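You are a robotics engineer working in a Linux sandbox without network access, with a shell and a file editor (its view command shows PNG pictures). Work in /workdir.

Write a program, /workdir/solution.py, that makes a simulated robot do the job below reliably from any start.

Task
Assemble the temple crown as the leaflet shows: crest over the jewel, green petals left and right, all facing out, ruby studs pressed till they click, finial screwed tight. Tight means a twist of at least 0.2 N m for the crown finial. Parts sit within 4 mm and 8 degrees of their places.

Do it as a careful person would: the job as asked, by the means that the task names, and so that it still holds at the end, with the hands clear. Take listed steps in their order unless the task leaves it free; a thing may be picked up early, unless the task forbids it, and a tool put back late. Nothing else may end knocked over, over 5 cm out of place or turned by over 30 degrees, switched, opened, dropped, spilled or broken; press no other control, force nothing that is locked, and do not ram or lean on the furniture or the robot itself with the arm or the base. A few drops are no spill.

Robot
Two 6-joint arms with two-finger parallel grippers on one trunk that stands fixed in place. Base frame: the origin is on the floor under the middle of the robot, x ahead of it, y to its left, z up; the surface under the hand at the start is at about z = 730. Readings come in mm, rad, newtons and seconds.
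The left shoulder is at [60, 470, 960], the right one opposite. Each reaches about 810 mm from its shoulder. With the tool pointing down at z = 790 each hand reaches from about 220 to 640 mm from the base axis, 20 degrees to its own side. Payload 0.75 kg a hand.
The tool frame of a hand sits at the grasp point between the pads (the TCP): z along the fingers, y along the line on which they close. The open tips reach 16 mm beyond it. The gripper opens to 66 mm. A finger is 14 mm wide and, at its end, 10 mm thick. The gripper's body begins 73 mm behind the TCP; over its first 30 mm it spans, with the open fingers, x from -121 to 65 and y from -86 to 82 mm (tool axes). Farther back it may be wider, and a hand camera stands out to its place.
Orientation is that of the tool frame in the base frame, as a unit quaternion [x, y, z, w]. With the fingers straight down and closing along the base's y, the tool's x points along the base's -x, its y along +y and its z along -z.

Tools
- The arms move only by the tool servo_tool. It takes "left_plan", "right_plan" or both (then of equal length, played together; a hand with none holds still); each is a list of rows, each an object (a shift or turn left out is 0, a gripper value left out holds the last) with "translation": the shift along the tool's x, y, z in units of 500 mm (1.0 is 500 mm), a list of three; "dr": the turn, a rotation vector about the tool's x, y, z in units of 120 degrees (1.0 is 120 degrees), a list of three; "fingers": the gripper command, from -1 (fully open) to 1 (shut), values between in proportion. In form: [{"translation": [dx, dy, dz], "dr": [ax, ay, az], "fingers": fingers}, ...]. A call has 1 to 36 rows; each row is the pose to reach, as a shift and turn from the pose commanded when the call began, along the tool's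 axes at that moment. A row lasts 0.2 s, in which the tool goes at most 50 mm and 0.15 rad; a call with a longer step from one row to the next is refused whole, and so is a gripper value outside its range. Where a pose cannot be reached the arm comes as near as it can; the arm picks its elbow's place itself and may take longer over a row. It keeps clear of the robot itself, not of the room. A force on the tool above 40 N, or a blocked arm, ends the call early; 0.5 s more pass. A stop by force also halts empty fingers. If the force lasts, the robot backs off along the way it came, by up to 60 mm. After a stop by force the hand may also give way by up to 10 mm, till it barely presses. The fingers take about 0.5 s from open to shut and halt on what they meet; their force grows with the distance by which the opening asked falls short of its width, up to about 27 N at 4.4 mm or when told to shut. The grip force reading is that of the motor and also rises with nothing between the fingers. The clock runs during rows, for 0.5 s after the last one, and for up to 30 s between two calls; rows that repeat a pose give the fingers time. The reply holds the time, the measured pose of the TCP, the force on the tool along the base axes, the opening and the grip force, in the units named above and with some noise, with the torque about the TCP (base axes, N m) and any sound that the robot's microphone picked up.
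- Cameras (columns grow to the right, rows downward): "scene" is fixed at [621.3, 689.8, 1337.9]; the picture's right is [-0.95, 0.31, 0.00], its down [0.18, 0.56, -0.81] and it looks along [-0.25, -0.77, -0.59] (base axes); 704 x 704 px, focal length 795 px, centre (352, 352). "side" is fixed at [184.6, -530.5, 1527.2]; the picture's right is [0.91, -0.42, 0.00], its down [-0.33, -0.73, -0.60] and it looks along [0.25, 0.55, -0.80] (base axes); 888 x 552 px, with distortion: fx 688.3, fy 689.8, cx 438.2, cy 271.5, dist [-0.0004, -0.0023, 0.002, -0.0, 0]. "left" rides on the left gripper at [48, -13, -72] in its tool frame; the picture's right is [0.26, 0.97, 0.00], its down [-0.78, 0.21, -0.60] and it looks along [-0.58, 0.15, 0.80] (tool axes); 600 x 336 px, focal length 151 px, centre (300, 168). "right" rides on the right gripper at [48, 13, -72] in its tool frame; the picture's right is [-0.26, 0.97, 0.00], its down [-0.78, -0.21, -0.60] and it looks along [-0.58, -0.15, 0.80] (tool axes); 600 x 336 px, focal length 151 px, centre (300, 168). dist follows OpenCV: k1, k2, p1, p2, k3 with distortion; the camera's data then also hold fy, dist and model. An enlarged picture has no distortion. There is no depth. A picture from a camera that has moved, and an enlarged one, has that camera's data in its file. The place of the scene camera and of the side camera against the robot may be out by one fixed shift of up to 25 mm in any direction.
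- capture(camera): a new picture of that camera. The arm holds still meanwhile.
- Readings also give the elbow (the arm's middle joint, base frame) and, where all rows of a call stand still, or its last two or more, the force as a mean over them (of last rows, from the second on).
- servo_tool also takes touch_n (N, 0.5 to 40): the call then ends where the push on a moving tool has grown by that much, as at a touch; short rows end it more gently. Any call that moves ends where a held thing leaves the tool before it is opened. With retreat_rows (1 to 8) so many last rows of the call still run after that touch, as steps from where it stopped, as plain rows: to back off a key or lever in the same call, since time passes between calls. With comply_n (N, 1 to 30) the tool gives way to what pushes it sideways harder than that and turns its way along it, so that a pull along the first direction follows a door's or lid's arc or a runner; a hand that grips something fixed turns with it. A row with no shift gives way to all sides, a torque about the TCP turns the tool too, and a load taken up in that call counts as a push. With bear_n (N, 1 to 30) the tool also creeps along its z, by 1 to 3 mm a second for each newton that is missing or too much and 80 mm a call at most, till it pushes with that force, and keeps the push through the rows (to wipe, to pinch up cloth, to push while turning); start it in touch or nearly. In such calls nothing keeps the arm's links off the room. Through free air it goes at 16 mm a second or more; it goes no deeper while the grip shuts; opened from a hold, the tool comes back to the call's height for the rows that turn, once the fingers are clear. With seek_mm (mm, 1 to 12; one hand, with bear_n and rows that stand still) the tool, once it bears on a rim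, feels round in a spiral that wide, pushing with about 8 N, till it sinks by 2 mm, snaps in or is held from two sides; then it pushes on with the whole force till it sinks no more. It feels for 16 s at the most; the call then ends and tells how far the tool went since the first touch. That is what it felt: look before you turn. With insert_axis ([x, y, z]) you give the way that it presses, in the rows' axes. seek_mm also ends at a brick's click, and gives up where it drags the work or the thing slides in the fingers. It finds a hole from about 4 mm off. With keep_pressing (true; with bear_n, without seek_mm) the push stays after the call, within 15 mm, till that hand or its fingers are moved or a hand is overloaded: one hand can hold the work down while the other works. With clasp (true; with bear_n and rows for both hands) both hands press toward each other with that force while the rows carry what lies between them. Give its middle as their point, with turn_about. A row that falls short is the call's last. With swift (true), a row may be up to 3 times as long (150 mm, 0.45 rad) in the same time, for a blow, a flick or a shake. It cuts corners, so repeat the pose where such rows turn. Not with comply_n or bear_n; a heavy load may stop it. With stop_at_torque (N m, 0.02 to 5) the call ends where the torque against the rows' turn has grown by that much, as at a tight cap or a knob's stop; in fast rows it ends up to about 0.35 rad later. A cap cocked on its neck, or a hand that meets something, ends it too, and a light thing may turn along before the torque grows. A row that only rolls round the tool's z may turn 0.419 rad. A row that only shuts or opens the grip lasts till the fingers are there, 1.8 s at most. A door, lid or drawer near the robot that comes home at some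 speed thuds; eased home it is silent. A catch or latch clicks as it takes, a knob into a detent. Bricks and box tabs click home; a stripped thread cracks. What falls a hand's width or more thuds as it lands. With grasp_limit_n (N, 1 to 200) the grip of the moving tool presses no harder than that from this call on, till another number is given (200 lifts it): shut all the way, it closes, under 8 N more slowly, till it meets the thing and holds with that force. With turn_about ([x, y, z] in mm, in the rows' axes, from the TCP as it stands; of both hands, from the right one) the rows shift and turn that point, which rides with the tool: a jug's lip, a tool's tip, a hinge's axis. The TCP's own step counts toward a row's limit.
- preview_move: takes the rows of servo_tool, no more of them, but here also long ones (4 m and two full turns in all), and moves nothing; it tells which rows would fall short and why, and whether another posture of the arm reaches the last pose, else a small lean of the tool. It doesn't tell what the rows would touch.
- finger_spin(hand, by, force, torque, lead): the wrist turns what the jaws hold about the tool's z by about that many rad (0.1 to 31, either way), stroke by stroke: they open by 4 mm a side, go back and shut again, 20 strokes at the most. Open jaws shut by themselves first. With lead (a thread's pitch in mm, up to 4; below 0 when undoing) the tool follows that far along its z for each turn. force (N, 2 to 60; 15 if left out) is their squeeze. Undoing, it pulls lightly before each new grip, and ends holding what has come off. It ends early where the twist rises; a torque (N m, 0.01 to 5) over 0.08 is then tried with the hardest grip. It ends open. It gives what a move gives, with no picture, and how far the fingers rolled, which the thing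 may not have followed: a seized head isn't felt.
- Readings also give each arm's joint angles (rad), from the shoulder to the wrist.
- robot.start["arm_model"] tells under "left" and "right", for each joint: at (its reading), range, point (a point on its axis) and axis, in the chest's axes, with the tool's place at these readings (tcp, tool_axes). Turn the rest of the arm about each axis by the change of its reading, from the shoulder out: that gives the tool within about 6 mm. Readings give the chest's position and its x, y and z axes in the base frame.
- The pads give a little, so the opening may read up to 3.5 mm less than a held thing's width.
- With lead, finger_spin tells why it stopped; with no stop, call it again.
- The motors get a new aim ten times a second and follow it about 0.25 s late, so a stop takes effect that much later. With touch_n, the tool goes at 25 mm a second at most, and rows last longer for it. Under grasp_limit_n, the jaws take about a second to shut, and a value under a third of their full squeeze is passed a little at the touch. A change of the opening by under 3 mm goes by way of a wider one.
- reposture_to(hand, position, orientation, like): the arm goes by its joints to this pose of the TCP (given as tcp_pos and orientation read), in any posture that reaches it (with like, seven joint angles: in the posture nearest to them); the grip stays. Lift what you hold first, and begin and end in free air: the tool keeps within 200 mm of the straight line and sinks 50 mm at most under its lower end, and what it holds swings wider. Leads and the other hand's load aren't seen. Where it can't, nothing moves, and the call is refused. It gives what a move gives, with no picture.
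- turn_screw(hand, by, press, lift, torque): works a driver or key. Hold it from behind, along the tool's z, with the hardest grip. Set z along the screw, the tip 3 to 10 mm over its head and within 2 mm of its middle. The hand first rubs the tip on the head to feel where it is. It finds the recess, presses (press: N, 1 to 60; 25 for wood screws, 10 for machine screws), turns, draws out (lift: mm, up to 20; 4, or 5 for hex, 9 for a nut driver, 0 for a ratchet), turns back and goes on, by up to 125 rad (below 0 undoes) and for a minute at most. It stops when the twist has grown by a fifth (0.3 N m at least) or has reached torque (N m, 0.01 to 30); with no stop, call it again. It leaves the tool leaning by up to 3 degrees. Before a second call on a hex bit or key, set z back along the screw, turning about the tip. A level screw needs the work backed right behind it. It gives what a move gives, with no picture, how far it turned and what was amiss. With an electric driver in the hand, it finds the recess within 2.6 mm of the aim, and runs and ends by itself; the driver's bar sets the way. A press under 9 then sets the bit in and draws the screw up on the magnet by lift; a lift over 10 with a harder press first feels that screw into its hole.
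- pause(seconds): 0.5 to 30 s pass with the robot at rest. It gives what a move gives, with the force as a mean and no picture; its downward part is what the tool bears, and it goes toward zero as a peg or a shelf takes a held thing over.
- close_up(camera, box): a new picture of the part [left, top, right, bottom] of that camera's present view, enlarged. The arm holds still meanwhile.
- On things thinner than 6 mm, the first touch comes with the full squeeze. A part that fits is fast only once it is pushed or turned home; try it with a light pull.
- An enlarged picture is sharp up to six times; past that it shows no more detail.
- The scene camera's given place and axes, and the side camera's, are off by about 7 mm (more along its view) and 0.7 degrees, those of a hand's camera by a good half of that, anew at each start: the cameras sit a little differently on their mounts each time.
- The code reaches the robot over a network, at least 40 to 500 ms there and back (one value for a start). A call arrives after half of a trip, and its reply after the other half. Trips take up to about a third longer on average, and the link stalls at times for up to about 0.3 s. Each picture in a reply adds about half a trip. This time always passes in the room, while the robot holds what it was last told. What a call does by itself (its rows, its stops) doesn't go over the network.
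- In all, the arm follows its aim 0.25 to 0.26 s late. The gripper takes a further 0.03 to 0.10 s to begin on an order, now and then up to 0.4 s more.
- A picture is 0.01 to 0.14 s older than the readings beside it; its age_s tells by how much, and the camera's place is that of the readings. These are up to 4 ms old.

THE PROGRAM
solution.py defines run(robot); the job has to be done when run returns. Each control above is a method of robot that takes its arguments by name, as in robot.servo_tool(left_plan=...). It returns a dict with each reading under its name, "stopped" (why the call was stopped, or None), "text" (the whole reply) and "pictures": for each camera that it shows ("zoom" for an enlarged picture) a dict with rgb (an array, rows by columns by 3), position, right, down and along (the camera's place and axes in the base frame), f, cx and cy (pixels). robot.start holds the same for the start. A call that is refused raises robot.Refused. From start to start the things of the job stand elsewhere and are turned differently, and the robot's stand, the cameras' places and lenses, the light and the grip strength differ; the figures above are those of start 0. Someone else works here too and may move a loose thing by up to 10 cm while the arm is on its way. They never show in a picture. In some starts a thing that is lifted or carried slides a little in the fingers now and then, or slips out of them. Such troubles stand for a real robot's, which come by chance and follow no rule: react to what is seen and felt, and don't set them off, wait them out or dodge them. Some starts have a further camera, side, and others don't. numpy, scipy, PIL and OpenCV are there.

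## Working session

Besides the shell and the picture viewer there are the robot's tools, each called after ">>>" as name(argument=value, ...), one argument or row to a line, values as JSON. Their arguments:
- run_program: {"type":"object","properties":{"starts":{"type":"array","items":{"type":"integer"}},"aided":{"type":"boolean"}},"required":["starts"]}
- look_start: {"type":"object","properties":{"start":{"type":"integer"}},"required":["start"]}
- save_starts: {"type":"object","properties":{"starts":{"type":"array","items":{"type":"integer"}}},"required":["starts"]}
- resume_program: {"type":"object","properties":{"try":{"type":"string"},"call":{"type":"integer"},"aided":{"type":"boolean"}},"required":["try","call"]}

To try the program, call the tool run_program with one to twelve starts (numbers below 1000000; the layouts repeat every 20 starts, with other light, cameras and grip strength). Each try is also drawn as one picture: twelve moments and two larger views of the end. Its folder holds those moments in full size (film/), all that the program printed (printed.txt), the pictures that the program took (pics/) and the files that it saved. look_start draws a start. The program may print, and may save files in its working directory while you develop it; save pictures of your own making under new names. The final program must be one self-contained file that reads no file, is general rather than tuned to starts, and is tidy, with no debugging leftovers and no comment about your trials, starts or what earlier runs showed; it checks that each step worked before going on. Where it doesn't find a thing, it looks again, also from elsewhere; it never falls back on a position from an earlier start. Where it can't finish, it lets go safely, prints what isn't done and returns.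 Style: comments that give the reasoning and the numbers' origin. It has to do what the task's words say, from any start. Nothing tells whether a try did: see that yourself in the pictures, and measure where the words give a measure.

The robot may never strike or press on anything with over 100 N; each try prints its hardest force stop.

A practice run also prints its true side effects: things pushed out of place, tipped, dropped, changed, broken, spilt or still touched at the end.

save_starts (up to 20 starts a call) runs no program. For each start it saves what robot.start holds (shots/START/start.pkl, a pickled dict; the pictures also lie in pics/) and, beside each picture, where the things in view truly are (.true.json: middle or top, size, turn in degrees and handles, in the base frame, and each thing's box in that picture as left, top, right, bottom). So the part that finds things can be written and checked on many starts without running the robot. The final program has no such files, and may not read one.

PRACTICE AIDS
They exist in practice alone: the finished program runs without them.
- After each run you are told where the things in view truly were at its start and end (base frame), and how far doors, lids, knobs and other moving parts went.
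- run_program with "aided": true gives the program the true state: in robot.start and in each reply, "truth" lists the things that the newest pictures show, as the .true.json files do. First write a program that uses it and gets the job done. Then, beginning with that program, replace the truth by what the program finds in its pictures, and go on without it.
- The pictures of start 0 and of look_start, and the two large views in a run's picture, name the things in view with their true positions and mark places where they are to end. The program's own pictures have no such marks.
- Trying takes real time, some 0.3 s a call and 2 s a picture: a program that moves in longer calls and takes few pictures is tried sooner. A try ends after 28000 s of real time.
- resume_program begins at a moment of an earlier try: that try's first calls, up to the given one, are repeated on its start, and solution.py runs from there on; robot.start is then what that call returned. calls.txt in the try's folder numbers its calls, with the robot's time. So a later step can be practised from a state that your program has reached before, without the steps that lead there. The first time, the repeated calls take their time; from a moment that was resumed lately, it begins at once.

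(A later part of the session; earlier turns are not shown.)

>>> run_program(
  starts=[94,114,106,100,102,104,108,115,117,119,112,111],
  aided=true,
)

```text
start 94: the program ran to its end; ended at 2128 s after 1304 calls; force stops 0; side effects: none; picture: runs/028_start94/film.png
truly, at the start (base frame, mm): red petal middle [342.0, -126.0, 780.0], turned -90.0 degrees; green petal middle [342.0, -196.0, 780.0], turned -90.0 degrees; red petal middle [342.0, -266.0, 780.0], turned -90.0 degrees; red petal middle [412.0, -126.0, 780.0], turned -90.0 degrees; red petal middle [412.0, -196.0, 780.0], turned -90.0 degrees; green petal middle [412.0, -266.0, 780.0], turned -90.0 degrees; gold crest middle [492.0, -136.0, 791.0], turned -90.0 degrees; halo middle [567.0, -251.0, 828.0], turned -90.0 degrees; wide tier middle [381.0, 284.0, 773.0], turned -105.0 degrees; round tier middle [423.0, 476.0, 746.0], turned -153.0 degrees; beaded ring middle [583.0, 235.0, 751.0], turned 116.0 degrees; small tier middle [299.0, 380.0, 758.0], turned -93.0 degrees; ruby stud middle [522.0, 74.0, 760.0], turned -90.0 degrees; ruby stud middle [522.0, 24.0, 760.0], turned -90.0 degrees; ruby stud middle [522.0, -26.0, 760.0], turned -90.0 degrees; ruby stud middle [572.0, 74.0, 760.0], turned -90.0 degrees
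truly, at the end (base frame, mm): red petal middle [430.0, 59.0, 796.0], turned 132.0 degrees; green petal middle [389.0, -28.0, 796.0], turned -3.0 degrees; red petal middle [354.0, -11.0, 796.0], turned -48.0 degrees; red petal middle [357.0, 63.0, 796.0], turned -138.0 degrees; red petal middle [426.0, -14.0, 796.0], turned 43.0 degrees; green petal middle [394.0, 76.0, 796.0], turned 178.0 degrees; gold crest middle [340.0, 27.0, 807.0], turned -92.0 degrees; halo middle [443.0, 22.0, 844.0], turned 87.0 degrees; wide tier middle [391.0, 24.0, 809.0], turned 85.0 degrees; round tier middle [391.0, 24.0, 853.0], turned 63.0 degrees; beaded ring middle [392.0, 24.0, 875.0], turned 86.0 degrees; small tier middle [392.0, 25.0, 895.0], turned 11.0 degrees; ruby stud middle [394.0, 57.0, 822.0], turned -166.0 degrees; ruby stud middle [364.0, 43.0, 822.0], turned -107.0 degrees; ruby stud middle [361.0, 11.0, 822.0], turned -82.0 degrees; ruby stud middle [421.0, 38.0, 822.0], turned 173.0 degrees
The crown is assembled: its studs have clicked, and its finial has borne 0.26 N m.

start 114: the program ran to its end; ended at 1999 s after 1238 calls; force stops 0; side effects: none; picture: runs/028_start114/film.png
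truly, at the start (base frame, mm): red petal middle [342.0, -126.0, 780.0], turned -90.0 degrees; green petal middle [342.0, -196.0, 780.0], turned -90.0 degrees; red petal middle [342.0, -266.0, 780.0], turned -90.0 degrees; red petal middle [412.0, -126.0, 780.0], turned -90.0 degrees; red petal middle [412.0, -196.0, 780.0], turned -90.0 degrees; green petal middle [412.0, -266.0, 780.0], turned -90.0 degrees; gold crest middle [492.0, -136.0, 791.0], turned -90.0 degrees; halo middle [567.0, -251.0, 828.0], turned -90.0 degrees; wide tier middle [381.0, 284.0, 773.0], turned -105.0 degrees; round tier middle [423.0, 476.0, 746.0], turned -153.0 degrees; beaded ring middle [583.0, 235.0, 751.0], turned 116.0 degrees; small tier middle [299.0, 380.0, 758.0], turned -93.0 degrees; ruby stud middle [522.0, 74.0, 760.0], turned -90.0 degrees; ruby stud middle [522.0, 24.0, 760.0], turned -90.0 degrees; ruby stud middle [522.0, -26.0, 760.0], turned -90.0 degrees; ruby stud middle [572.0, 74.0, 760.0], turned -90.0 degrees
truly, at the end (base frame, mm): red petal middle [422.0, 67.0, 796.0], turned 135.0 degrees; green petal middle [386.0, -21.0, 796.0], turned -1.0 degrees; red petal middle [349.0, -7.0, 796.0], turned -45.0 degrees; red petal middle [349.0, 67.0, 796.0], turned -134.0 degrees; red petal middle [422.0, -6.0, 796.0], turned 45.0 degrees; green petal middle [385.0, 82.0, 796.0], turned -180.0 degrees; gold crest middle [334.0, 30.0, 807.0], turned -90.0 degrees; halo middle [437.0, 31.0, 844.0], turned 90.0 degrees; wide tier middle [386.0, 31.0, 809.0], turned 90.0 degrees; round tier middle [386.0, 30.0, 853.0], turned 58.0 degrees; beaded ring middle [386.0, 30.0, 875.0], turned 89.0 degrees; small tier middle [386.0, 30.0, 895.0], turned 93.0 degrees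; ruby stud middle [386.0, 64.0, 822.0], turned -99.0 degrees; ruby stud middle [357.0, 47.0, 822.0], turned -102.0 degrees; ruby stud middle [357.0, 14.0, 822.0], turned -71.0 degrees; ruby stud middle [414.0, 47.0, 822.0], turned 172.0 degrees
Trouble with the finial: stopped on its way (forced).
Trouble with the finial: the finial has slipped out of the fingers.
The crown is assembled: its studs have clicked, and its finial has borne 0.27 N m.

start 106: the program ran to its end; ended at 1890 s after 1180 calls; force stops 0; side effects: none; picture: runs/028_start106/film.png
truly, at the start (base frame, mm): red petal middle [342.0, -126.0, 780.0], turned -90.0 degrees; green petal middle [342.0, -196.0, 780.0], turned -90.0 degrees; red petal middle [342.0, -266.0, 780.0], turned -90.0 degrees; red petal middle [412.0, -126.0, 780.0], turned -90.0 degrees; red petal middle [412.0, -196.0, 780.0], turned -90.0 degrees; green petal middle [412.0, -266.0, 780.0], turned -90.0 degrees; gold crest middle [492.0, -136.0, 791.0], turned -90.0 degrees; halo middle [567.0, -251.0, 828.0], turned -90.0 degrees; wide tier middle [366.0, 161.0, 773.0], turned 75.0 degrees; round tier middle [315.0, 299.0, 761.0], turned 91.0 degrees; beaded ring middle [388.0, 331.0, 751.0], turned 160.0 degrees; small tier middle [547.0, -69.0, 758.0], turned -91.0 degrees; ruby stud middle [522.0, 74.0, 760.0], turned -90.0 degrees; ruby stud middle [522.0, 24.0, 760.0], turned -90.0 degrees; ruby stud middle [522.0, -26.0, 760.0], turned -90.0 degrees; ruby stud middle [572.0, 74.0, 760.0], turned -90.0 degrees
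truly, at the end (base frame, mm): red petal middle [423.0, 64.0, 796.0], turned 135.0 degrees; green petal middle [387.0, -25.0, 796.0], turned 0.0 degrees; red petal middle [350.0, -10.0, 796.0], turned -44.0 degrees; red petal middle [350.0, 63.0, 796.0], turned -135.0 degrees; red petal middle [423.0, -10.0, 796.0], turned 45.0 degrees; green petal middle [386.0, 79.0, 796.0], turned -180.0 degrees; gold crest middle [334.0, 27.0, 807.0], turned -90.0 degrees; halo middle [438.0, 27.0, 844.0], turned 90.0 degrees; wide tier middle [386.0, 27.0, 809.0], turned 90.0 degrees; round tier middle [387.0, 27.0, 853.0], turned -69.0 degrees; beaded ring middle [387.0, 27.0, 875.0], turned -20.0 degrees; small tier middle [387.0, 27.0, 895.0], turned -110.0 degrees; ruby stud middle [386.0, 60.0, 822.0], turned -140.0 degrees; ruby stud middle [358.0, 44.0, 822.0], turned -102.0 degrees; ruby stud middle [358.0, 11.0, 822.0], turned -80.0 degrees; ruby stud middle [415.0, 44.0, 822.0], turned 162.0 degrees
Trouble with the finial: stopped on its way (forced).
Trouble with the finial: the finial has slipped out of the fingers.
The crown is assembled: its studs have clicked, and its finial has borne 0.26 N m.

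start 100: the program ran to its end; ended at 2234 s after 1227 calls; force stops 0; side effects: none; picture: runs/028_start100/film.png
truly, at the start (base frame, mm): red petal middle [342.0, -176.0, 780.0], turned -90.0 degrees; green petal middle [342.0, -246.0, 780.0], turned -90.0 degrees; red petal middle [342.0, -316.0, 780.0], turned -90.0 degrees; red petal middle [412.0, -176.0, 780.0], turned -90.0 degrees; red petal middle [412.0, -246.0, 780.0], turned -90.0 degrees; green petal middle [412.0, -316.0, 780.0], turned -90.0 degrees; gold crest middle [492.0, -186.0, 791.0], turned -90.0 degrees; halo middle [567.0, -301.0, 828.0], turned -90.0 degrees; wide tier middle [447.0, 105.0, 773.0], turned -7.0 degrees; round tier middle [314.0, 336.0, 761.0], turned 153.0 degrees; beaded ring middle [535.0, 222.0, 751.0], turned 102.0 degrees; small tier middle [493.0, 327.0, 758.0], turned 6.0 degrees; ruby stud middle [522.0, 24.0, 760.0], turned -90.0 degrees; ruby stud middle [522.0, -26.0, 760.0], turned -90.0 degrees; ruby stud middle [522.0, -76.0, 760.0], turned -90.0 degrees; ruby stud middle [572.0, 24.0, 760.0], turned -90.0 degrees
truly, at the end (base frame, mm): red petal middle [428.0, -68.0, 796.0], turned 43.0 degrees; green petal middle [390.0, -82.0, 796.0], turned -2.0 degrees; red petal middle [431.0, 5.0, 796.0], turned 134.0 degrees; red petal middle [355.0, -65.0, 796.0], turned -46.0 degrees; red petal middle [357.0, 8.0, 796.0], turned -137.0 degrees; green petal middle [395.0, 22.0, 796.0], turned 178.0 degrees; gold crest middle [340.0, -28.0, 807.0], turned -92.0 degrees; halo middle [444.0, -32.0, 844.0], turned 88.0 degrees; wide tier middle [392.0, -30.0, 809.0], turned -31.0 degrees; round tier middle [392.0, -31.0, 853.0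], turned -8.0 degrees; beaded ring middle [392.0, -30.0, 875.0], turned 42.0 degrees; small tier middle [392.0, -30.0, 895.0], turned -95.0 degrees; ruby stud middle [364.0, -13.0, 822.0], turned -110.0 degrees; ruby stud middle [421.0, -47.0, 822.0], turned -28.0 degrees; ruby stud middle [363.0, -46.0, 822.0], turned -74.0 degrees; ruby stud middle [421.0, -14.0, 822.0], turned 155.0 degrees
Trouble with the small tier: stopped on its way (forced).
Trouble with the small tier: the small tier has slipped out of the fingers.
Trouble with the finial: the finial isn't where it should be.
The crown is assembled: its studs have clicked, and its finial has borne 0.25 N m.

start 102: the program ran to its end; ended at 2395 s after 1228 calls; force stops 0; side effects: none; picture: runs/028_start102/film.png
truly, at the start (base frame, mm): red petal middle [342.0, -176.0, 780.0], turned -90.0 degrees; green petal middle [342.0, -246.0, 780.0], turned -90.0 degrees; red petal middle [342.0, -316.0, 780.0], turned -90.0 degrees; red petal middle [412.0, -176.0, 780.0], turned -90.0 degrees; red petal middle [412.0, -246.0, 780.0], turned -90.0 degrees; green petal middle [412.0, -316.0, 780.0], turned -90.0 degrees; gold crest middle [492.0, -186.0, 791.0], turned -90.0 degrees; halo middle [567.0, -301.0, 828.0], turned -90.0 degrees; wide tier middle [405.0, 122.0, 773.0], turned 178.0 degrees; round tier middle [370.0, 220.0, 761.0], turned 70.0 degrees; beaded ring middle [596.0, 191.0, 751.0], turned 0.0 degrees; small tier middle [411.0, 414.0, 743.0], turned 132.0 degrees; ruby stud middle [522.0, 24.0, 760.0], turned -90.0 degrees; ruby stud middle [522.0, -26.0, 760.0], turned -90.0 degrees; ruby stud middle [522.0, -76.0, 760.0], turned -90.0 degrees; ruby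 stud middle [572.0, 24.0, 760.0], turned -90.0 degrees
truly, at the end (base frame, mm): red petal middle [354.0, -66.0, 796.0], turned -46.0 degrees; green petal middle [390.0, -82.0, 796.0], turned -2.0 degrees; red petal middle [429.0, 5.0, 796.0], turned 133.0 degrees; red petal middle [427.0, -68.0, 796.0], turned 44.0 degrees; red petal middle [356.0, 7.0, 796.0], turned -137.0 degrees; green petal middle [393.0, 21.0, 796.0], turned 179.0 degrees; gold crest middle [339.0, -29.0, 807.0], turned -91.0 degrees; halo middle [443.0, -31.0, 844.0], turned 88.0 degrees; wide tier middle [391.0, -30.0, 809.0], turned -89.0 degrees; round tier middle [391.0, -30.0, 853.0], turned -49.0 degrees; beaded ring middle [391.0, -30.0, 875.0], turned -37.0 degrees; small tier middle [391.0, -30.0, 895.0], turned -133.0 degrees; ruby stud middle [419.0, -13.0, 822.0], turned -151.0 degrees; ruby stud middle [392.0, -63.0, 822.0], turned -37.0 degrees; ruby stud middle [362.0, -14.0, 822.0], turned 171.0 degrees; ruby stud middle [390.0, 3.0, 822.0], turned -161.0 degrees
Trouble with the finial: stopped on its way (forced).
Trouble with the finial: the finial has slipped out of the fingers.
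The crown is assembled: its studs have clicked, and its finial has borne 0.26 N m.

start 104: the program ran to its end; ended at 1656 s after 912 calls; force stops 0; side effects: none; picture: runs/028_start104/film.png
truly, at the start (base frame, mm): red petal middle [342.0, -176.0, 780.0], turned -90.0 degrees; green petal middle [342.0, -246.0, 780.0], turned -90.0 degrees; red petal middle [342.0, -316.0, 780.0], turned -90.0 degrees; red petal middle [412.0, -176.0, 780.0], turned -90.0 degrees; red petal middle [412.0, -246.0, 780.0], turned -90.0 degrees; green petal middle [412.0, -316.0, 780.0], turned -90.0 degrees; gold crest middle [492.0, -186.0, 791.0], turned -90.0 degrees; halo middle [567.0, -301.0, 828.0], turned -90.0 degrees; wide tier middle [487.0, 337.0, 773.0], turned 151.0 degrees; round tier middle [313.0, 204.0, 761.0], turned 43.0 degrees; beaded ring middle [496.0, 217.0, 751.0], turned -21.0 degrees; small tier middle [590.0, 75.0, 758.0], turned -26.0 degrees; ruby stud middle [522.0, 24.0, 760.0], turned -90.0 degrees; ruby stud middle [522.0, -26.0, 760.0], turned -90.0 degrees; ruby stud middle [522.0, -76.0, 760.0], turned -90.0 degrees; ruby stud middle [572.0, 24.0, 760.0], turned -90.0 degrees
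truly, at the end (base frame, mm): red petal middle [370.0, -28.0, 796.0], turned -55.0 degrees; green petal middle [404.0, -50.0, 796.0], turned -10.0 degrees; red petal middle [456.0, 31.0, 796.0], turned 125.0 degrees; red petal middle [443.0, -41.0, 796.0], turned 35.0 degrees; red petal middle [384.0, 44.0, 796.0], turned -145.0 degrees; green petal middle [423.0, 52.0, 796.0], turned 170.0 degrees; gold crest middle [362.0, 11.0, 807.0], turned -100.0 degrees; halo middle [567.0, -301.0, 828.0], turned -90.0 degrees; wide tier middle [413.0, 1.0, 809.0], turned 138.0 degrees; round tier middle [413.0, 2.0, 853.0], turned -59.0 degrees; beaded ring middle [413.0, 2.0, 875.0], turned -98.0 degrees; small tier middle [413.0, 1.0, 895.0], turned 23.0 degrees; ruby stud middle [420.0, 34.0, 822.0], turned -131.0 degrees; ruby stud middle [437.0, -21.0, 822.0], turned -20.0 degrees; ruby stud middle [389.0, 24.0, 822.0], turned 166.0 degrees; ruby stud middle [445.0, 11.0, 822.0], turned 176.0 degrees
Trouble with the round tier: the round tier isn't where it should be.
Trouble with the round tier: stopped on its way (forced).
Trouble with the round tier: the round tier has slipped out of the fingers.
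Trouble with the round tier: the base isn't where it was.
Trouble with the round tier: the round tier sits askew in the fingers.
Trouble with the finial: no hand can get the finial to its place.
Trouble with the finial: no hand can get the finial to its place.
Trouble with the finial: no hand can get the finial to its place.
Trouble with the finial: no hand can get the finial to its place.
Trouble with the finial: no hand can get the finial to its place.
Trouble with the finial: no hand can get the finial to its place.
Not finished: the finial isn't on after 6 attempts.  Still to be put on: finial, halo.

start 108: the program ran to its end; ended at 3604 s after 1607 calls; force stops 0; side effects: none; picture: runs/028_start108/film.png
truly, at the start (base frame, mm): red petal middle [342.0, -176.0, 780.0], turned -90.0 degrees; green petal middle [342.0, -246.0, 780.0], turned -90.0 degrees; red petal middle [342.0, -316.0, 780.0], turned -90.0 degrees; red petal middle [412.0, -176.0, 780.0], turned -90.0 degrees; red petal middle [412.0, -246.0, 780.0], turned -90.0 degrees; green petal middle [412.0, -316.0, 780.0], turned -90.0 degrees; gold crest middle [492.0, -186.0, 791.0], turned -90.0 degrees; halo middle [567.0, -301.0, 828.0], turned -90.0 degrees; wide tier middle [339.0, 146.0, 773.0], turned -64.0 degrees; round tier middle [523.0, 336.0, 761.0], turned -169.0 degrees; beaded ring middle [427.0, 362.0, 744.0], turned -147.0 degrees; small tier middle [395.0, 258.0, 758.0], turned 2.0 degrees; ruby stud middle [522.0, 24.0, 760.0], turned -90.0 degrees; ruby stud middle [522.0, -26.0, 760.0], turned -90.0 degrees; ruby stud middle [522.0, -76.0, 760.0], turned -90.0 degrees; ruby stud middle [572.0, 24.0, 760.0], turned -90.0 degrees
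truly, at the end (base frame, mm): red petal middle [354.0, -63.0, 796.0], turned -44.0 degrees; green petal middle [391.0, -78.0, 796.0], turned 1.0 degrees; red petal middle [428.0, -63.0, 796.0], turned 46.0 degrees; red petal middle [353.0, 10.0, 796.0], turned -135.0 degrees; red petal middle [427.0, 10.0, 796.0], turned 136.0 degrees; green petal middle [390.0, 25.0, 796.0], turned -180.0 degrees; gold crest middle [339.0, -27.0, 807.0], turned -89.0 degrees; halo middle [567.0, -301.0, 828.0], turned -90.0 degrees; wide tier middle [450.0, 134.0, 773.0], turned -48.0 degrees; round tier middle [523.0, 336.0, 761.0], turned -169.0 degrees; beaded ring middle [427.0, 362.0, 744.0], turned -147.0 degrees; small tier middle [395.0, 258.0, 758.0], turned 2.0 degrees; ruby stud middle [522.0, 24.0, 760.0], turned -90.0 degrees; ruby stud middle [522.0, -26.0, 760.0], turned -90.0 degrees; ruby stud middle [522.0, -76.0, 760.0], turned -90.0 degrees; ruby stud middle [572.0, 24.0, 760.0], turned -90.0 degrees
Trouble with the wide tier: stopped on its way (forced).
Trouble with the wide tier: the wide tier has slipped out of the fingers.
Trouble with the wide tier: the wide tier is nowhere to be seen.
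Trouble with the wide tier: the wide tier is nowhere to be seen.

start 115: the program ran to its end; ended at 1232 s after 700 calls; force stops 0; side effects: none; picture: runs/028_start115/film.png
truly, at the start (base frame, mm): red petal middle [342.0, -176.0, 780.0], turned -90.0 degrees; green petal middle [342.0, -246.0, 780.0], turned -90.0 degrees; red petal middle [342.0, -316.0, 780.0], turned -90.0 degrees; red petal middle [412.0, -176.0, 780.0], turned -90.0 degrees; red petal middle [412.0, -246.0, 780.0], turned -90.0 degrees; green petal middle [412.0, -316.0, 780.0], turned -90.0 degrees; gold crest middle [492.0, -186.0, 791.0], turned -90.0 degrees; halo middle [567.0, -301.0, 828.0], turned -90.0 degrees; wide tier middle [474.0, 209.0, 773.0], turned -14.0 degrees; round tier middle [311.0, 325.0, 761.0], turned 69.0 degrees; beaded ring middle [581.0, 157.0, 751.0], turned 27.0 degrees; small tier middle [548.0, 316.0, 758.0], turned -144.0 degrees; ruby stud middle [522.0, 24.0, 760.0], turned -90.0 degrees; ruby stud middle [522.0, -26.0, 760.0], turned -90.0 degrees; ruby stud middle [522.0, -76.0, 760.0], turned -90.0 degrees; ruby stud middle [572.0, 24.0, 760.0], turned -90.0 degrees
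truly, at the end (base frame, mm): red petal middle [354.0, -63.0, 796.0], turned -44.0 degrees; green petal middle [391.0, -78.0, 796.0], turned 0.0 degrees; red petal middle [428.0, -63.0, 796.0], turned 46.0 degrees; red petal middle [354.0, 10.0, 796.0], turned -134.0 degrees; red petal middle [427.0, 11.0, 796.0], turned 136.0 degrees; green petal middle [390.0, 26.0, 796.0], turned -180.0 degrees; gold crest middle [339.0, -28.0, 807.0], turned -89.0 degrees; halo middle [567.0, -301.0, 828.0], turned -90.0 degrees; wide tier middle [391.0, -27.0, 809.0], turned -90.0 degrees; round tier middle [311.0, 325.0, 761.0], turned 69.0 degrees; beaded ring middle [581.0, 157.0, 751.0], turned 27.0 degrees; small tier middle [548.0, 316.0, 758.0], turned -144.0 degrees; ruby stud middle [363.0, -11.0, 822.0], turned -109.0 degrees; ruby stud middle [363.0, -44.0, 822.0], turned -88.0 degrees; ruby stud middle [475.0, -29.0, 751.0], turned 170.0 degrees; ruby stud middle [420.0, -10.0, 822.0], turned -173.0 degrees
Trouble with the ruby stud: stopped on its way (forced).
Trouble with the ruby stud: the ruby stud has slipped out of the fingers.
Trouble with the ruby stud: no hand can get the ruby stud to its place.
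Trouble with the ruby stud: no hand can get the ruby stud to its place.
Trouble with the ruby stud: no hand can get the ruby stud to its place.
Trouble with the ruby stud: no hand can get the ruby stud to its place.
Trouble with the ruby stud: no hand can get the ruby stud to its place.
Trouble with the ruby stud: no hand can get the ruby stud to its place.
Not finished: the ruby stud isn't on after 6 attempts.  Still to be put on: ruby stud, round tier, beaded ring, small tier, finial, halo.

start 117: the program ran to its end; ended at 2633 s after 917 calls; force stops 0; side effects: none; picture: runs/028_start117/film.png
truly, at the start (base frame, mm): red petal middle [342.0, -176.0, 780.0], turned -90.0 degrees; green petal middle [342.0, -246.0, 780.0], turned -90.0 degrees; red petal middle [342.0, -316.0, 780.0], turned -90.0 degrees; red petal middle [412.0, -176.0, 780.0], turned -90.0 degrees; red petal middle [412.0, -246.0, 780.0], turned -90.0 degrees; green petal middle [412.0, -316.0, 780.0], turned -90.0 degrees; gold crest middle [492.0, -186.0, 791.0], turned -90.0 degrees; halo middle [567.0, -301.0, 828.0], turned -90.0 degrees; wide tier middle [334.0, 118.0, 773.0], turned -177.0 degrees; round tier middle [528.0, 177.0, 761.0], turned 119.0 degrees; beaded ring middle [413.0, 240.0, 751.0], turned -175.0 degrees; small tier middle [456.0, 359.0, 751.0], turned -108.0 degrees; ruby stud middle [522.0, 24.0, 760.0], turned -90.0 degrees; ruby stud middle [522.0, -26.0, 760.0], turned -90.0 degrees; ruby stud middle [522.0, -76.0, 760.0], turned -90.0 degrees; ruby stud middle [572.0, 24.0, 760.0], turned -90.0 degrees
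truly, at the end (base frame, mm): red petal middle [355.0, -63.0, 796.0], turned -45.0 degrees; green petal middle [342.0, -246.0, 780.0], turned -90.0 degrees; red petal middle [429.0, -63.0, 796.0], turned 45.0 degrees; red petal middle [355.0, 11.0, 796.0], turned -135.0 degrees; red petal middle [428.0, 10.0, 796.0], turned 136.0 degrees; green petal middle [469.0, -152.0, 763.0], turned 67.0 degrees; gold crest middle [340.0, -26.0, 807.0], turned -90.0 degrees; halo middle [567.0, -301.0, 828.0], turned -90.0 degrees; wide tier middle [334.0, 118.0, 773.0], turned -177.0 degrees; round tier middle [528.0, 177.0, 761.0], turned 119.0 degrees; beaded ring middle [413.0, 240.0, 751.0], turned -175.0 degrees; small tier middle [456.0, 359.0, 751.0], turned -108.0 degrees; ruby stud middle [522.0, 24.0, 760.0], turned -90.0 degrees; ruby stud middle [522.0, -26.0, 760.0], turned -90.0 degrees; ruby stud middle [522.0, -76.0, 760.0], turned -90.0 degrees; ruby stud middle [572.0, 24.0, 760.0], turned -90.0 degrees
Trouble with the green petal: stopped on its way (forced).
Trouble with the green petal: the green petal has slipped out of the fingers.
Trouble with the green petal: the green petal is nowhere to be seen.
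Trouble with the green petal: the green petal is nowhere to be seen.
Trouble with the green petal: the green petal is nowhere to be seen.
Trouble with the green petal: the green petal is nowhere to be seen.
Not finished: the green petal isn't on after 6 attempts.  Still to be put on: green petal, green petal, wide tier, ruby stud, ruby stud, ruby stud, ruby stud, ruby stud, ruby stud, round tier, beaded ring, small tier, finial, halo.

start 119: the program ran to its end; ended at 1770 s after 1146 calls; force stops 0; side effects: none; picture: runs/028_start119/film.png
truly, at the start (base frame, mm): red petal middle [342.0, -176.0, 780.0], turned -90.0 degrees; green petal middle [342.0, -246.0, 780.0], turned -90.0 degrees; red petal middle [342.0, -316.0, 780.0], turned -90.0 degrees; red petal middle [412.0, -176.0, 780.0], turned -90.0 degrees; red petal middle [412.0, -246.0, 780.0], turned -90.0 degrees; green petal middle [412.0, -316.0, 780.0], turned -90.0 degrees; gold crest middle [492.0, -186.0, 791.0], turned -90.0 degrees; halo middle [567.0, -301.0, 828.0], turned -90.0 degrees; wide tier middle [344.0, 129.0, 773.0], turned 10.0 degrees; round tier middle [326.0, 244.0, 761.0], turned -88.0 degrees; beaded ring middle [447.0, 161.0, 751.0], turned 43.0 degrees; small tier middle [531.0, 160.0, 758.0], turned -16.0 degrees; ruby stud middle [522.0, 24.0, 760.0], turned -90.0 degrees; ruby stud middle [522.0, -26.0, 760.0], turned -90.0 degrees; ruby stud middle [522.0, -76.0, 760.0], turned -90.0 degrees; ruby stud middle [572.0, 24.0, 760.0], turned -90.0 degrees
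truly, at the end (base frame, mm): red petal middle [352.0, -65.0, 796.0], turned -48.0 degrees; green petal middle [388.0, -82.0, 796.0], turned -3.0 degrees; red petal middle [430.0, 3.0, 796.0], turned 132.0 degrees; red petal middle [425.0, -70.0, 796.0], turned 41.0 degrees; red petal middle [357.0, 8.0, 796.0], turned -139.0 degrees; green petal middle [394.0, 21.0, 796.0], turned 177.0 degrees; gold crest middle [339.0, -28.0, 807.0], turned -94.0 degrees; halo middle [443.0, -34.0, 844.0], turned 86.0 degrees; wide tier middle [391.0, -31.0, 809.0], turned -32.0 degrees; round tier middle [391.0, -31.0, 853.0], turned 6.0 degrees; beaded ring middle [391.0, -31.0, 875.0], turned -58.0 degrees; small tier middle [391.0, -31.0, 895.0], turned -44.0 degrees; ruby stud middle [420.0, -15.0, 822.0], turned -152.0 degrees; ruby stud middle [362.0, -46.0, 822.0], turned -81.0 degrees; ruby stud middle [363.0, -13.0, 822.0], turned 176.0 degrees; ruby stud middle [392.0, 2.0, 822.0], turned -133.0 degrees
Trouble with the beaded ring: stopped on its way (forced).
Trouble with the beaded ring: the beaded ring has slipped out of the fingers.
The crown is assembled: its studs have clicked, and its finial has borne 0.26 N m.

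start 112: the program ran to its end; ended at 3602 s after 1683 calls; force stops 0; side effects: none; picture: runs/028_start112/film.png
truly, at the start (base frame, mm): red petal middle [342.0, -226.0, 780.0], turned -90.0 degrees; green petal middle [342.0, -296.0, 780.0], turned -90.0 degrees; red petal middle [342.0, -366.0, 780.0], turned -90.0 degrees; red petal middle [412.0, -226.0, 780.0], turned -90.0 degrees; red petal middle [412.0, -296.0, 780.0], turned -90.0 degrees; green petal middle [412.0, -366.0, 780.0], turned -90.0 degrees; gold crest middle [492.0, -236.0, 791.0], turned -90.0 degrees; halo middle [567.0, -351.0, 828.0], turned -90.0 degrees; wide tier middle [437.0, 324.0, 767.0], turned 102.0 degrees; round tier middle [344.0, 120.0, 761.0], turned 109.0 degrees; beaded ring middle [572.0, 146.0, 751.0], turned -78.0 degrees; small tier middle [470.0, 168.0, 758.0], turned -72.0 degrees; ruby stud middle [522.0, -26.0, 760.0], turned -90.0 degrees; ruby stud middle [522.0, -76.0, 760.0], turned -90.0 degrees; ruby stud middle [522.0, -126.0, 760.0], turned -90.0 degrees; ruby stud middle [572.0, -26.0, 760.0], turned -90.0 degrees
truly, at the end (base frame, mm): red petal middle [357.0, -117.0, 796.0], turned -49.0 degrees; green petal middle [392.0, -134.0, 796.0], turned -4.0 degrees; red petal middle [430.0, -121.0, 796.0], turned 41.0 degrees; red petal middle [362.0, -44.0, 796.0], turned -139.0 degrees; red petal middle [435.0, -49.0, 796.0], turned 131.0 degrees; green petal middle [400.0, -31.0, 796.0], turned 176.0 degrees; gold crest middle [344.0, -79.0, 807.0], turned -94.0 degrees; halo middle [612.0, -342.0, 747.0], turned -140.0 degrees; wide tier middle [396.0, -83.0, 809.0], turned -31.0 degrees; round tier middle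 [396.0, -83.0, 853.0], turned 13.0 degrees; beaded ring middle [396.0, -83.0, 875.0], turned -143.0 degrees; small tier middle [396.0, -83.0, 895.0], turned -161.0 degrees; ruby stud middle [425.0, -67.0, 822.0], turned 80.0 degrees; ruby stud middle [367.0, -99.0, 822.0], turned -72.0 degrees; ruby stud middle [368.0, -66.0, 822.0], turned 166.0 degrees; ruby stud middle [397.0, -50.0, 822.0], turned -161.0 degrees
Trouble with the halo: stopped on its way (forced).
Trouble with the halo: the halo has slipped out of the fingers.
Trouble with the halo: the halo is nowhere to be seen.
Trouble with the halo: the halo is nowhere to be seen.
Trouble with the halo: the halo is nowhere to be seen.

start 111: the program ran to its end; ended at 2192 s after 1275 calls; force stops 0; side effects: none; picture: runs/028_start111/film.png
truly, at the start (base frame, mm): red petal middle [292.0, -126.0, 780.0], turned -90.0 degrees; green petal middle [292.0, -196.0, 780.0], turned -90.0 degrees; red petal middle [292.0, -266.0, 780.0], turned -90.0 degrees; red petal middle [362.0, -126.0, 780.0], turned -90.0 degrees; red petal middle [362.0, -196.0, 780.0], turned -90.0 degrees; green petal middle [362.0, -266.0, 780.0], turned -90.0 degrees; gold crest middle [442.0, -136.0, 791.0], turned -90.0 degrees; halo middle [517.0, -251.0, 828.0], turned -90.0 degrees; wide tier middle [305.0, 174.0, 773.0], turned -4.0 degrees; round tier middle [347.0, 345.0, 761.0], turned -9.0 degrees; beaded ring middle [424.0, 389.0, 751.0], turned -78.0 degrees; small tier middle [474.0, 122.0, 758.0], turned 152.0 degrees; ruby stud middle [472.0, 74.0, 760.0], turned -90.0 degrees; ruby stud middle [472.0, 24.0, 760.0], turned -90.0 degrees; ruby stud middle [472.0, -26.0, 760.0],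 turned -90.0 degrees; ruby stud middle [522.0, 74.0, 760.0], turned -90.0 degrees
truly, at the end (base frame, mm): red petal middle [378.0, 59.0, 796.0], turned 132.0 degrees; green petal middle [337.0, -28.0, 796.0], turned -3.0 degrees; red petal middle [375.0, -15.0, 796.0], turned 43.0 degrees; red petal middle [305.0, 63.0, 796.0], turned -137.0 degrees; red petal middle [301.0, -11.0, 796.0], turned -48.0 degrees; green petal middle [342.0, 76.0, 796.0], turned 177.0 degrees; gold crest middle [288.0, 27.0, 807.0], turned -92.0 degrees; halo middle [392.0, 21.0, 844.0], turned 87.0 degrees; wide tier middle [340.0, 24.0, 809.0], turned -152.0 degrees; round tier middle [340.0, 24.0, 853.0], turned 90.0 degrees; beaded ring middle [340.0, 24.0, 875.0], turned 8.0 degrees; small tier middle [340.0, 24.0, 895.0], turned 175.0 degrees; ruby stud middle [341.0, 57.0, 822.0], turned -133.0 degrees; ruby stud middle [311.0, 42.0, 822.0], turned -104.0 degrees; ruby stud middle [310.0, 9.0, 822.0], turned -81.0 degrees; ruby stud middle [369.0, 40.0, 822.0], turned 178.0 degrees
Trouble with the small tier: stopped on its way (forced).
Trouble with the small tier: the small tier has slipped out of the fingers.
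Trouble with the finial: stopped on its way (forced).
Trouble with the finial: the finial has slipped out of the fingers.
The crown is assembled: its studs have clicked, and its finial has borne 0.26 N m.
```

```bash
cd /workdir; cp clean_v1.py solution.py; cat src/k_survey.py; grep -H -B4 -A6 "slipped out" runs/02[0-5]_*/log.txt | cut -c1-200 | head -60
```

```text
# ---------------------------------------------------------------------------------------------
# Finding things whose places aren't known
# ---------------------------------------------------------------------------------------------

GROUND_STEP = 2.5
GROUND = grid((MAT[0] - 4, MAT[1] + 24), (-400, 600), GROUND_STEP)  # from the table's edges to the leaflet
BEYOND_MAT = np.maximum(np.maximum(MAT[0] - GROUND[..., 0], GROUND[..., 0] - MAT[1]), np.abs(GROUND[..., 1]) - MAT[3])
GROUND[BEYOND_MAT > 6] += TABLE * Z
# A part may lean on the tray's edge, or on a rack.
TILTS = np.array([np.eye(3)] + [rot(heading(yaw * DEG) * tilt * DEG)
                                for yaw in range(0, 360, 45) for tilt in range(8, 41, 8)])


def strangeness(view):
    """For each point of the ground, how deep (mm) it lies in a patch that hasn't the ground's colour."""
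    shown, tints = view.shows(GROUND.reshape(-1, 3)).reshape(BEYOND_MAT.shape), view.tints(GROUND)
    strange = np.zeros(shown.shape, bool)
    # Gold and silver differ from the wood's tint by 0.4 and more, and from the mat's by 0.6.
    for ground, enough in ((shown & (BEYOND_MAT < -2), 0.35), (shown & (BEYOND_MAT > 2), 0.25)):
        if ground.any():
            strange |= ground & (np.linalg.norm(tints - np.median(tints[ground], axis=0), axis=-1) > enough)
    return GROUND_STEP * cv2.distanceTransform(strange.astype(np.uint8), cv2.DIST_L2, 3)


def resting_poses(kind, relief, spots, highest):
    """How a part can rest with its middle over these spots: tilted so that the middle comes lowest."""
    points = kind.shape.points - kind.shape.points.mean(0)
    corners = points[ConvexHull(points).vertices]
    corners, poses = corners[::len(corners) // 120 + 1], []
    for R in kind.stances:
        T = pose(spots, R)
        rise = relief.rise(T, corners, [0])[0]
        foot = -(corners @ R[2]).min()
        uneven = rise - foot > relief.under(T, corners).min(1) + 1
        if uneven.any() and abs(R[2, 2]) > 0.9:
            tilted = pose(spots[uneven, None], TILTS @ R)
            rises = relief.rise(tilted.reshape(-1, 4, 4), corners, [0])[0].reshape(-1, len(TILTS))
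            T[uneven], rise[uneven] = tilted[np.arange(len(rises)), rises.argmin(1)], rises.min(1)
        poses.append(shifted(T, np.outer(rise, Z))[rise < foot + highest])
    return np.vstack(poses) @ pose(-kind.shape.points.mean(0))


def paint(kind, T, views):
    """The colour of the face of a part at the pose T: "red", "green", or None if it is plain or out of sight."""
    P = apply(T, FACES[kind])
    for view in views:
        if unit(view.eye - P[0]) @ T[:3, 0] < -0.3 and view.sees(P).all():
            # The log of red over green is 0 to 0.5 on silver and gold, over 1 on red and under -0.7 on green.
            red = np.median(view.tints(P[None])[0, :, 0])
            if not -0.5 < red < 0.8:
                return "red" if red > 0 else "green"


class Surveyor(Finder):
    """Looks for the things at the outset, and whenever one has been moved or has dropped."""

    def take_stock(self):
        """Notes what stands in the racks, tells the petals apart, and finds which way each face looks."""
        leaves = [Thing(RED_PETAL, place) for place in PETAL_RACKS] + [Thing(CREST, CREST_RACK)]
        self.things += leaves + [Thing(HALO, HALO_STAND)] + [Thing(STUD, place) for place in STUD_RACKS]
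        unread = leaves + [self.base]
        for _ in range(25):
            at = unread[0].middle * [1, 1, 0] + 35 * Z
            arm = self.nearer_arm(at)
            self.look_from_above(arm, at, 250, (35, 65))
            view = self.look_close(arm, at, 110)
            for thing in list(unread):
                for turn in pose(R=rz(np.arange(0, 360, 45 if thing is self.base else 180) * DEG)):
                    shown = view.shows(apply(thing.T @ turn, FACES[thing.kind]), [thing]).all()
                    colour = shown and paint(thing.kind, thing.T @ turn, [view])
                    if colour and thing in unread:
                        unread.remove(thing)
                        thing.place = thing.place.turned(turn)
                        if thing.kind is RED_PETAL and colour == "green":
                            thing.kind = GREEN_PETAL
            if not unread:
                self.things += [Thing(kind, None) for kind in (WIDE_TIER,) + BEADS + (FINIAL,)]
                return
        raise Trouble(f"the face of the {unread[0].kind.name} isn't to be seen")

    def missing(self):
        return [thing for thing in self.things if thing.lost]

    def identify(self, views, spot, reach=45):
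        """Tells which of the missing things, if any, lies near this spot, and notes its pose."""
        relief, edges, found = self.relief(), Edges(views, spot + 15 * Z, 3.0), []
        spots = spot * [1, 1, 0] + grid((-reach, reach + 1), (-reach, reach + 1), 3.0).reshape(-1, 3)
        for thing in {thing.kind: thing for thing in self.missing()}.values():
            poses = resting_poses(thing.kind, relief, spots, spot[2] + 45)
            upright = poses[:, 2, 2] > 0.5
            found += [(edges.locate(thing.shape.outline, these, at_rest), thing)
                      for these in (poses[upright], poses[~upright]) if len(these)]
        self.note_found(views, spot, found)  # DEV
        fit, thing = max(found, key=lambda pair: (pair[0].share - 0.3) * np.sqrt(pair[0].hits))
        if fit.share > GOOD_FIT and fit.hits > 60:
            thing.place, thing.lost = Place(None, fit.T), False
            self.update(thing, fit.T, views)
            if thing.kind in FACES:  # a leaf's outline is the same on both sides; the plain one is its back
                front = thing.place.turned(HALF_TURN) if fit.T[2, 0] > 0 else thing.place
                thing.place = front if paint(thing.kind, front.T, views) else front.turned(HALF_TURN)
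            return thing

    def survey(self):
        """Looks over the table from above, and closely at each strange patch, until nothing is missing."""
        if self.base.lost:
            self.find_base()
        for thing in self.missing():
            self.look_again(thing)
        for turn, y in enumerate((290, 30, -250) * 4):
            if turn % 6 == 3 and any(thing.place for thing in self.missing()):  # it may have dropped onto the crown
                top = self.base.T[:3, 3] + 45 * Z
                self.identify(self.views_around(top, 90), top, 66)
            if not self.missing():
                return
            at = np.array([60.0, y, 0])
            arm = self.nearer_arm(at)
            self.look_from_above(arm, at, 330, (0, 25))
            overview = self.look(arm, at, 1.5)
            fresh = np.linalg.norm(GROUND - at, axis=-1) < 260
            for _ in range(8):
                depth = strangeness(overview) * fresh
                self.note_overview(overview, depth)  # DEV
                if not self.missing() or depth.max() < 4.5:
                    break
                spot = GROUND[np.unravel_index(depth.argmax(), depth.shape)]
                thing = self.identify(self.views_around(spot + 15 * Z, 70), spot)
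                if thing:
                    overview.solids.append((thing, thing.shape, thing.T))
                fresh &= np.linalg.norm(GROUND - spot, axis=-1) > (10 if thing else 25)
        if self.missing():
            raise Trouble(f"the {self.missing()[0].kind.name} is nowhere to be seen")

    def find_base(self):
        """Looks for the base up to 10 cm from where it was."""
        base = self.base
        views = self.views_around(base.T[:3, 3] + 40 * Z, 190, self.crown())
        fit = self.seek(self.crown(), views, around(base.T, 112, 20, 4.0), 4.0, lambda T: ON_THE_MAT)
        if fit.share < SOME_FIT:
            raise Trouble("the base is nowhere to be seen")
        base.move(fit.T)
        base.lost = False

    def look_again(self, thing):
        """Looks from other sides for a thing in the rack or on the crown where it was, or may have dropped."""
        for place in [place for place in [thing.place] + thing.haunts if place and place.depth]:
            thing.place = place
            thing.lost = not self.is_there(thing, self.views_around(thing.middle, thing.shape.radius + 35, [thing]))
            if not thing.lost:
                return

    def inspect(self, arm, thing):
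        """Checks that a thing which was just put down is in its place."""
        views = [self.look_close(arm, thing.middle, thing.shape.radius + 35)]
        if not self.is_there(thing, views + self.watchers(thing.middle, thing.shape.radius + 35, [thing])):
            self.look_again(thing)
        if thing.lost:
            raise Trouble(f"the {thing.kind.name} hasn't stayed in its place")

    def views_around(self, at, radius, but=()):
        """Close-ups of a region from the hand camera, upright and slanting, and from the fixed cameras."""
        arm, views = self.nearer_arm(at), []
        for slant in ((0, 30), (35, 60)):
            self.look_from_above(arm, at, 220, slant)
            views.append(self.look_close(arm, at, radius))
        return views + self.watchers(at, radius, but)
runs/021_start33/log.txt-[724 1100]   descend [ 0.5  0.2 25.9] -> [-0.3 -0.6 -1.1] in 6 turn [ 0.  -0.2  0.1]
runs/021_start33/log.txt-[725 1101]   grip 0 w 53.3 f 25.0 moved [ 0.8  0.6 -0.1]
runs/021_start33/log.txt-[728 1105]    !! servo_tool stopped in row 1 (left hand): the held thing left the tool; the commanded pose is now the measured one ['stopped in row 1 (left hand): the held thi
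runs/021_start33/log.txt-[728 1105] PRINT Trouble with the round tier: the left arm was stopped on its way.
runs/021_start33/log.txt:[728 1105] PRINT Trouble with the round tier: the round tier has slipped out of the fingers.
runs/021_start33/log.txt-[736 1119] identify [  2. 330.   0.] 3 round^:597/0.90 roundv:460/0.72
runs/021_start33/log.txt-[736 1119] == round tier [  2.  326.5   0.3] -> [-1.3  2.1 91.6] L 0.4 lean 7
runs/021_start33/log.txt-[739 1130]   fit round tier 1 v 210 0.93 [-2.2  2.4  0.3] [2.9 1.6 0.8]
runs/021_start33/log.txt-[743 1133]   fit round tier 1 v 193 0.89 [ 2.6 -1.8 -0.8] [-1.8 -1.5  1.4]
runs/021_start33/log.txt-[749 1139]   descend [ 0.2  1.2 26.4] -> [-1.2  0.2  0.1] in 6 turn [ 1.  -0.7 -0.3]
runs/021_start33/log.txt-[750 1140]   grip 0 w 53.0 f 24.8 moved [ 0.3  0.4 -0.2]
--
runs/021_start36/log.txt-[440 810]   fit wide tier 1 v 353 0.85 [-0.  -0.  -0.5] [ 0.2  0.  -0. ]
runs/021_start36/log.txt-[443 814]   descend [-1.2  0.5 22.4] -> [ 0.4 -0.   0.8] in 3 turn [-0.7 -0.3  0.2]
runs/021_start36/log.txt-[444 816]   grip 0 w 39.9 f 21.3 moved [ 0.1 -0.  -0.4]
runs/021_start36/log.txt-[447 821]    !! servo_tool stopped in row 4 (left hand): the held thing left the tool; the commanded pose is now the measured one ['stopped in row 4 (left hand): the held thin
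runs/021_start36/log.txt:[447 821] PRINT Trouble with the wide tier: the wide tier has slipped out of the fingers.
runs/021_start36/log.txt-[455 838] identify [192.  207.5   0. ] 3 wide^:1248/0.80
runs/021_start36/log.txt-[455 838] == wide tier [191.8 209.3   0.1] -> [-1.7 -1.  35.6] L 0.8 lean 30
runs/021_start36/log.txt-[458 844]   fit wide tier 1 v 369 0.84 [-0.1  0.4  0.2] [-0.2  0.3 -0.1]
runs/021_start36/log.txt-[461 848]   fit wide tier 1 v 345 0.84 [-0.1 -0.1 -0.1] [ 0.1  0.1 -0. ]
runs/021_start36/log.txt-[465 853]   descend [-0.3 -0.3 20.7] -> [-0.9 -0.1 -0.7] in 4 turn [ 0.1  0.9 -0.5]
runs/021_start36/log.txt-[466 855]   grip 0 w 40.1 f 21.4 moved [1.2 0.6 0. ]
--
runs/021_start37/log.txt-[709 1114]   fit round tier 1 v 193 0.88 [ 0.6 -0.1  0. ] [ 0.  -1.  -0.8]
runs/021_start37/log.txt-[713 1118]   descend [-1.1 -0.2 25.3] -> [ 0.  -0.5  0.3] in 4 turn [-0.7  0.3  0. ]
runs/021_start37/log.txt-[714 1120]   grip 0 w 52.6 f 33.0 moved [ 1.2  0.7 -0.1]
runs/021_start37/log.txt-[717 1124]    !! servo_tool stopped in row 4 (left hand): the held thing left the tool; the commanded pose is now the measured one ['stopped in row 4 (left hand): the held thi
runs/021_start37/log.txt:[717 1124] PRINT Trouble with the round tier: the round tier has slipped out of the fingers.
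runs/021_start37/log.txt-[726 1135] identify [144.5 205.    0. ] 4 round^:741/0.84 roundv:534/0.65
runs/021_start37/log.txt-[726 1135] == round tier [137.  210.5  -1.3] -> [-0.4  0.1 91.1] L 1.0 lean -15
runs/021_start37/log.txt-[729 1141]   fit round tier 1 v 178 0.81 [-1.3 -1.   1. ] [-0.7  0.1  0.5]
runs/021_start37/log.txt-[733 1145]   fit round tier 1 v 187 0.85 [-0.9  1.8 -1.3] [-0.4 -0.   0.5]
runs/021_start37/log.txt-[738 1150]   descend [ 1.2 -1.9 26.6] -> [-0.5  1.1 -2.2] in 5 turn [-0.1 -0.1  0. ]
runs/021_start37/log.txt-[743 1155]   descend [ 0.8 -0.6 11.9] -> [-2.6  1.4 -2.1] in 4 turn [ 0.1  0.5 -0.3]
```

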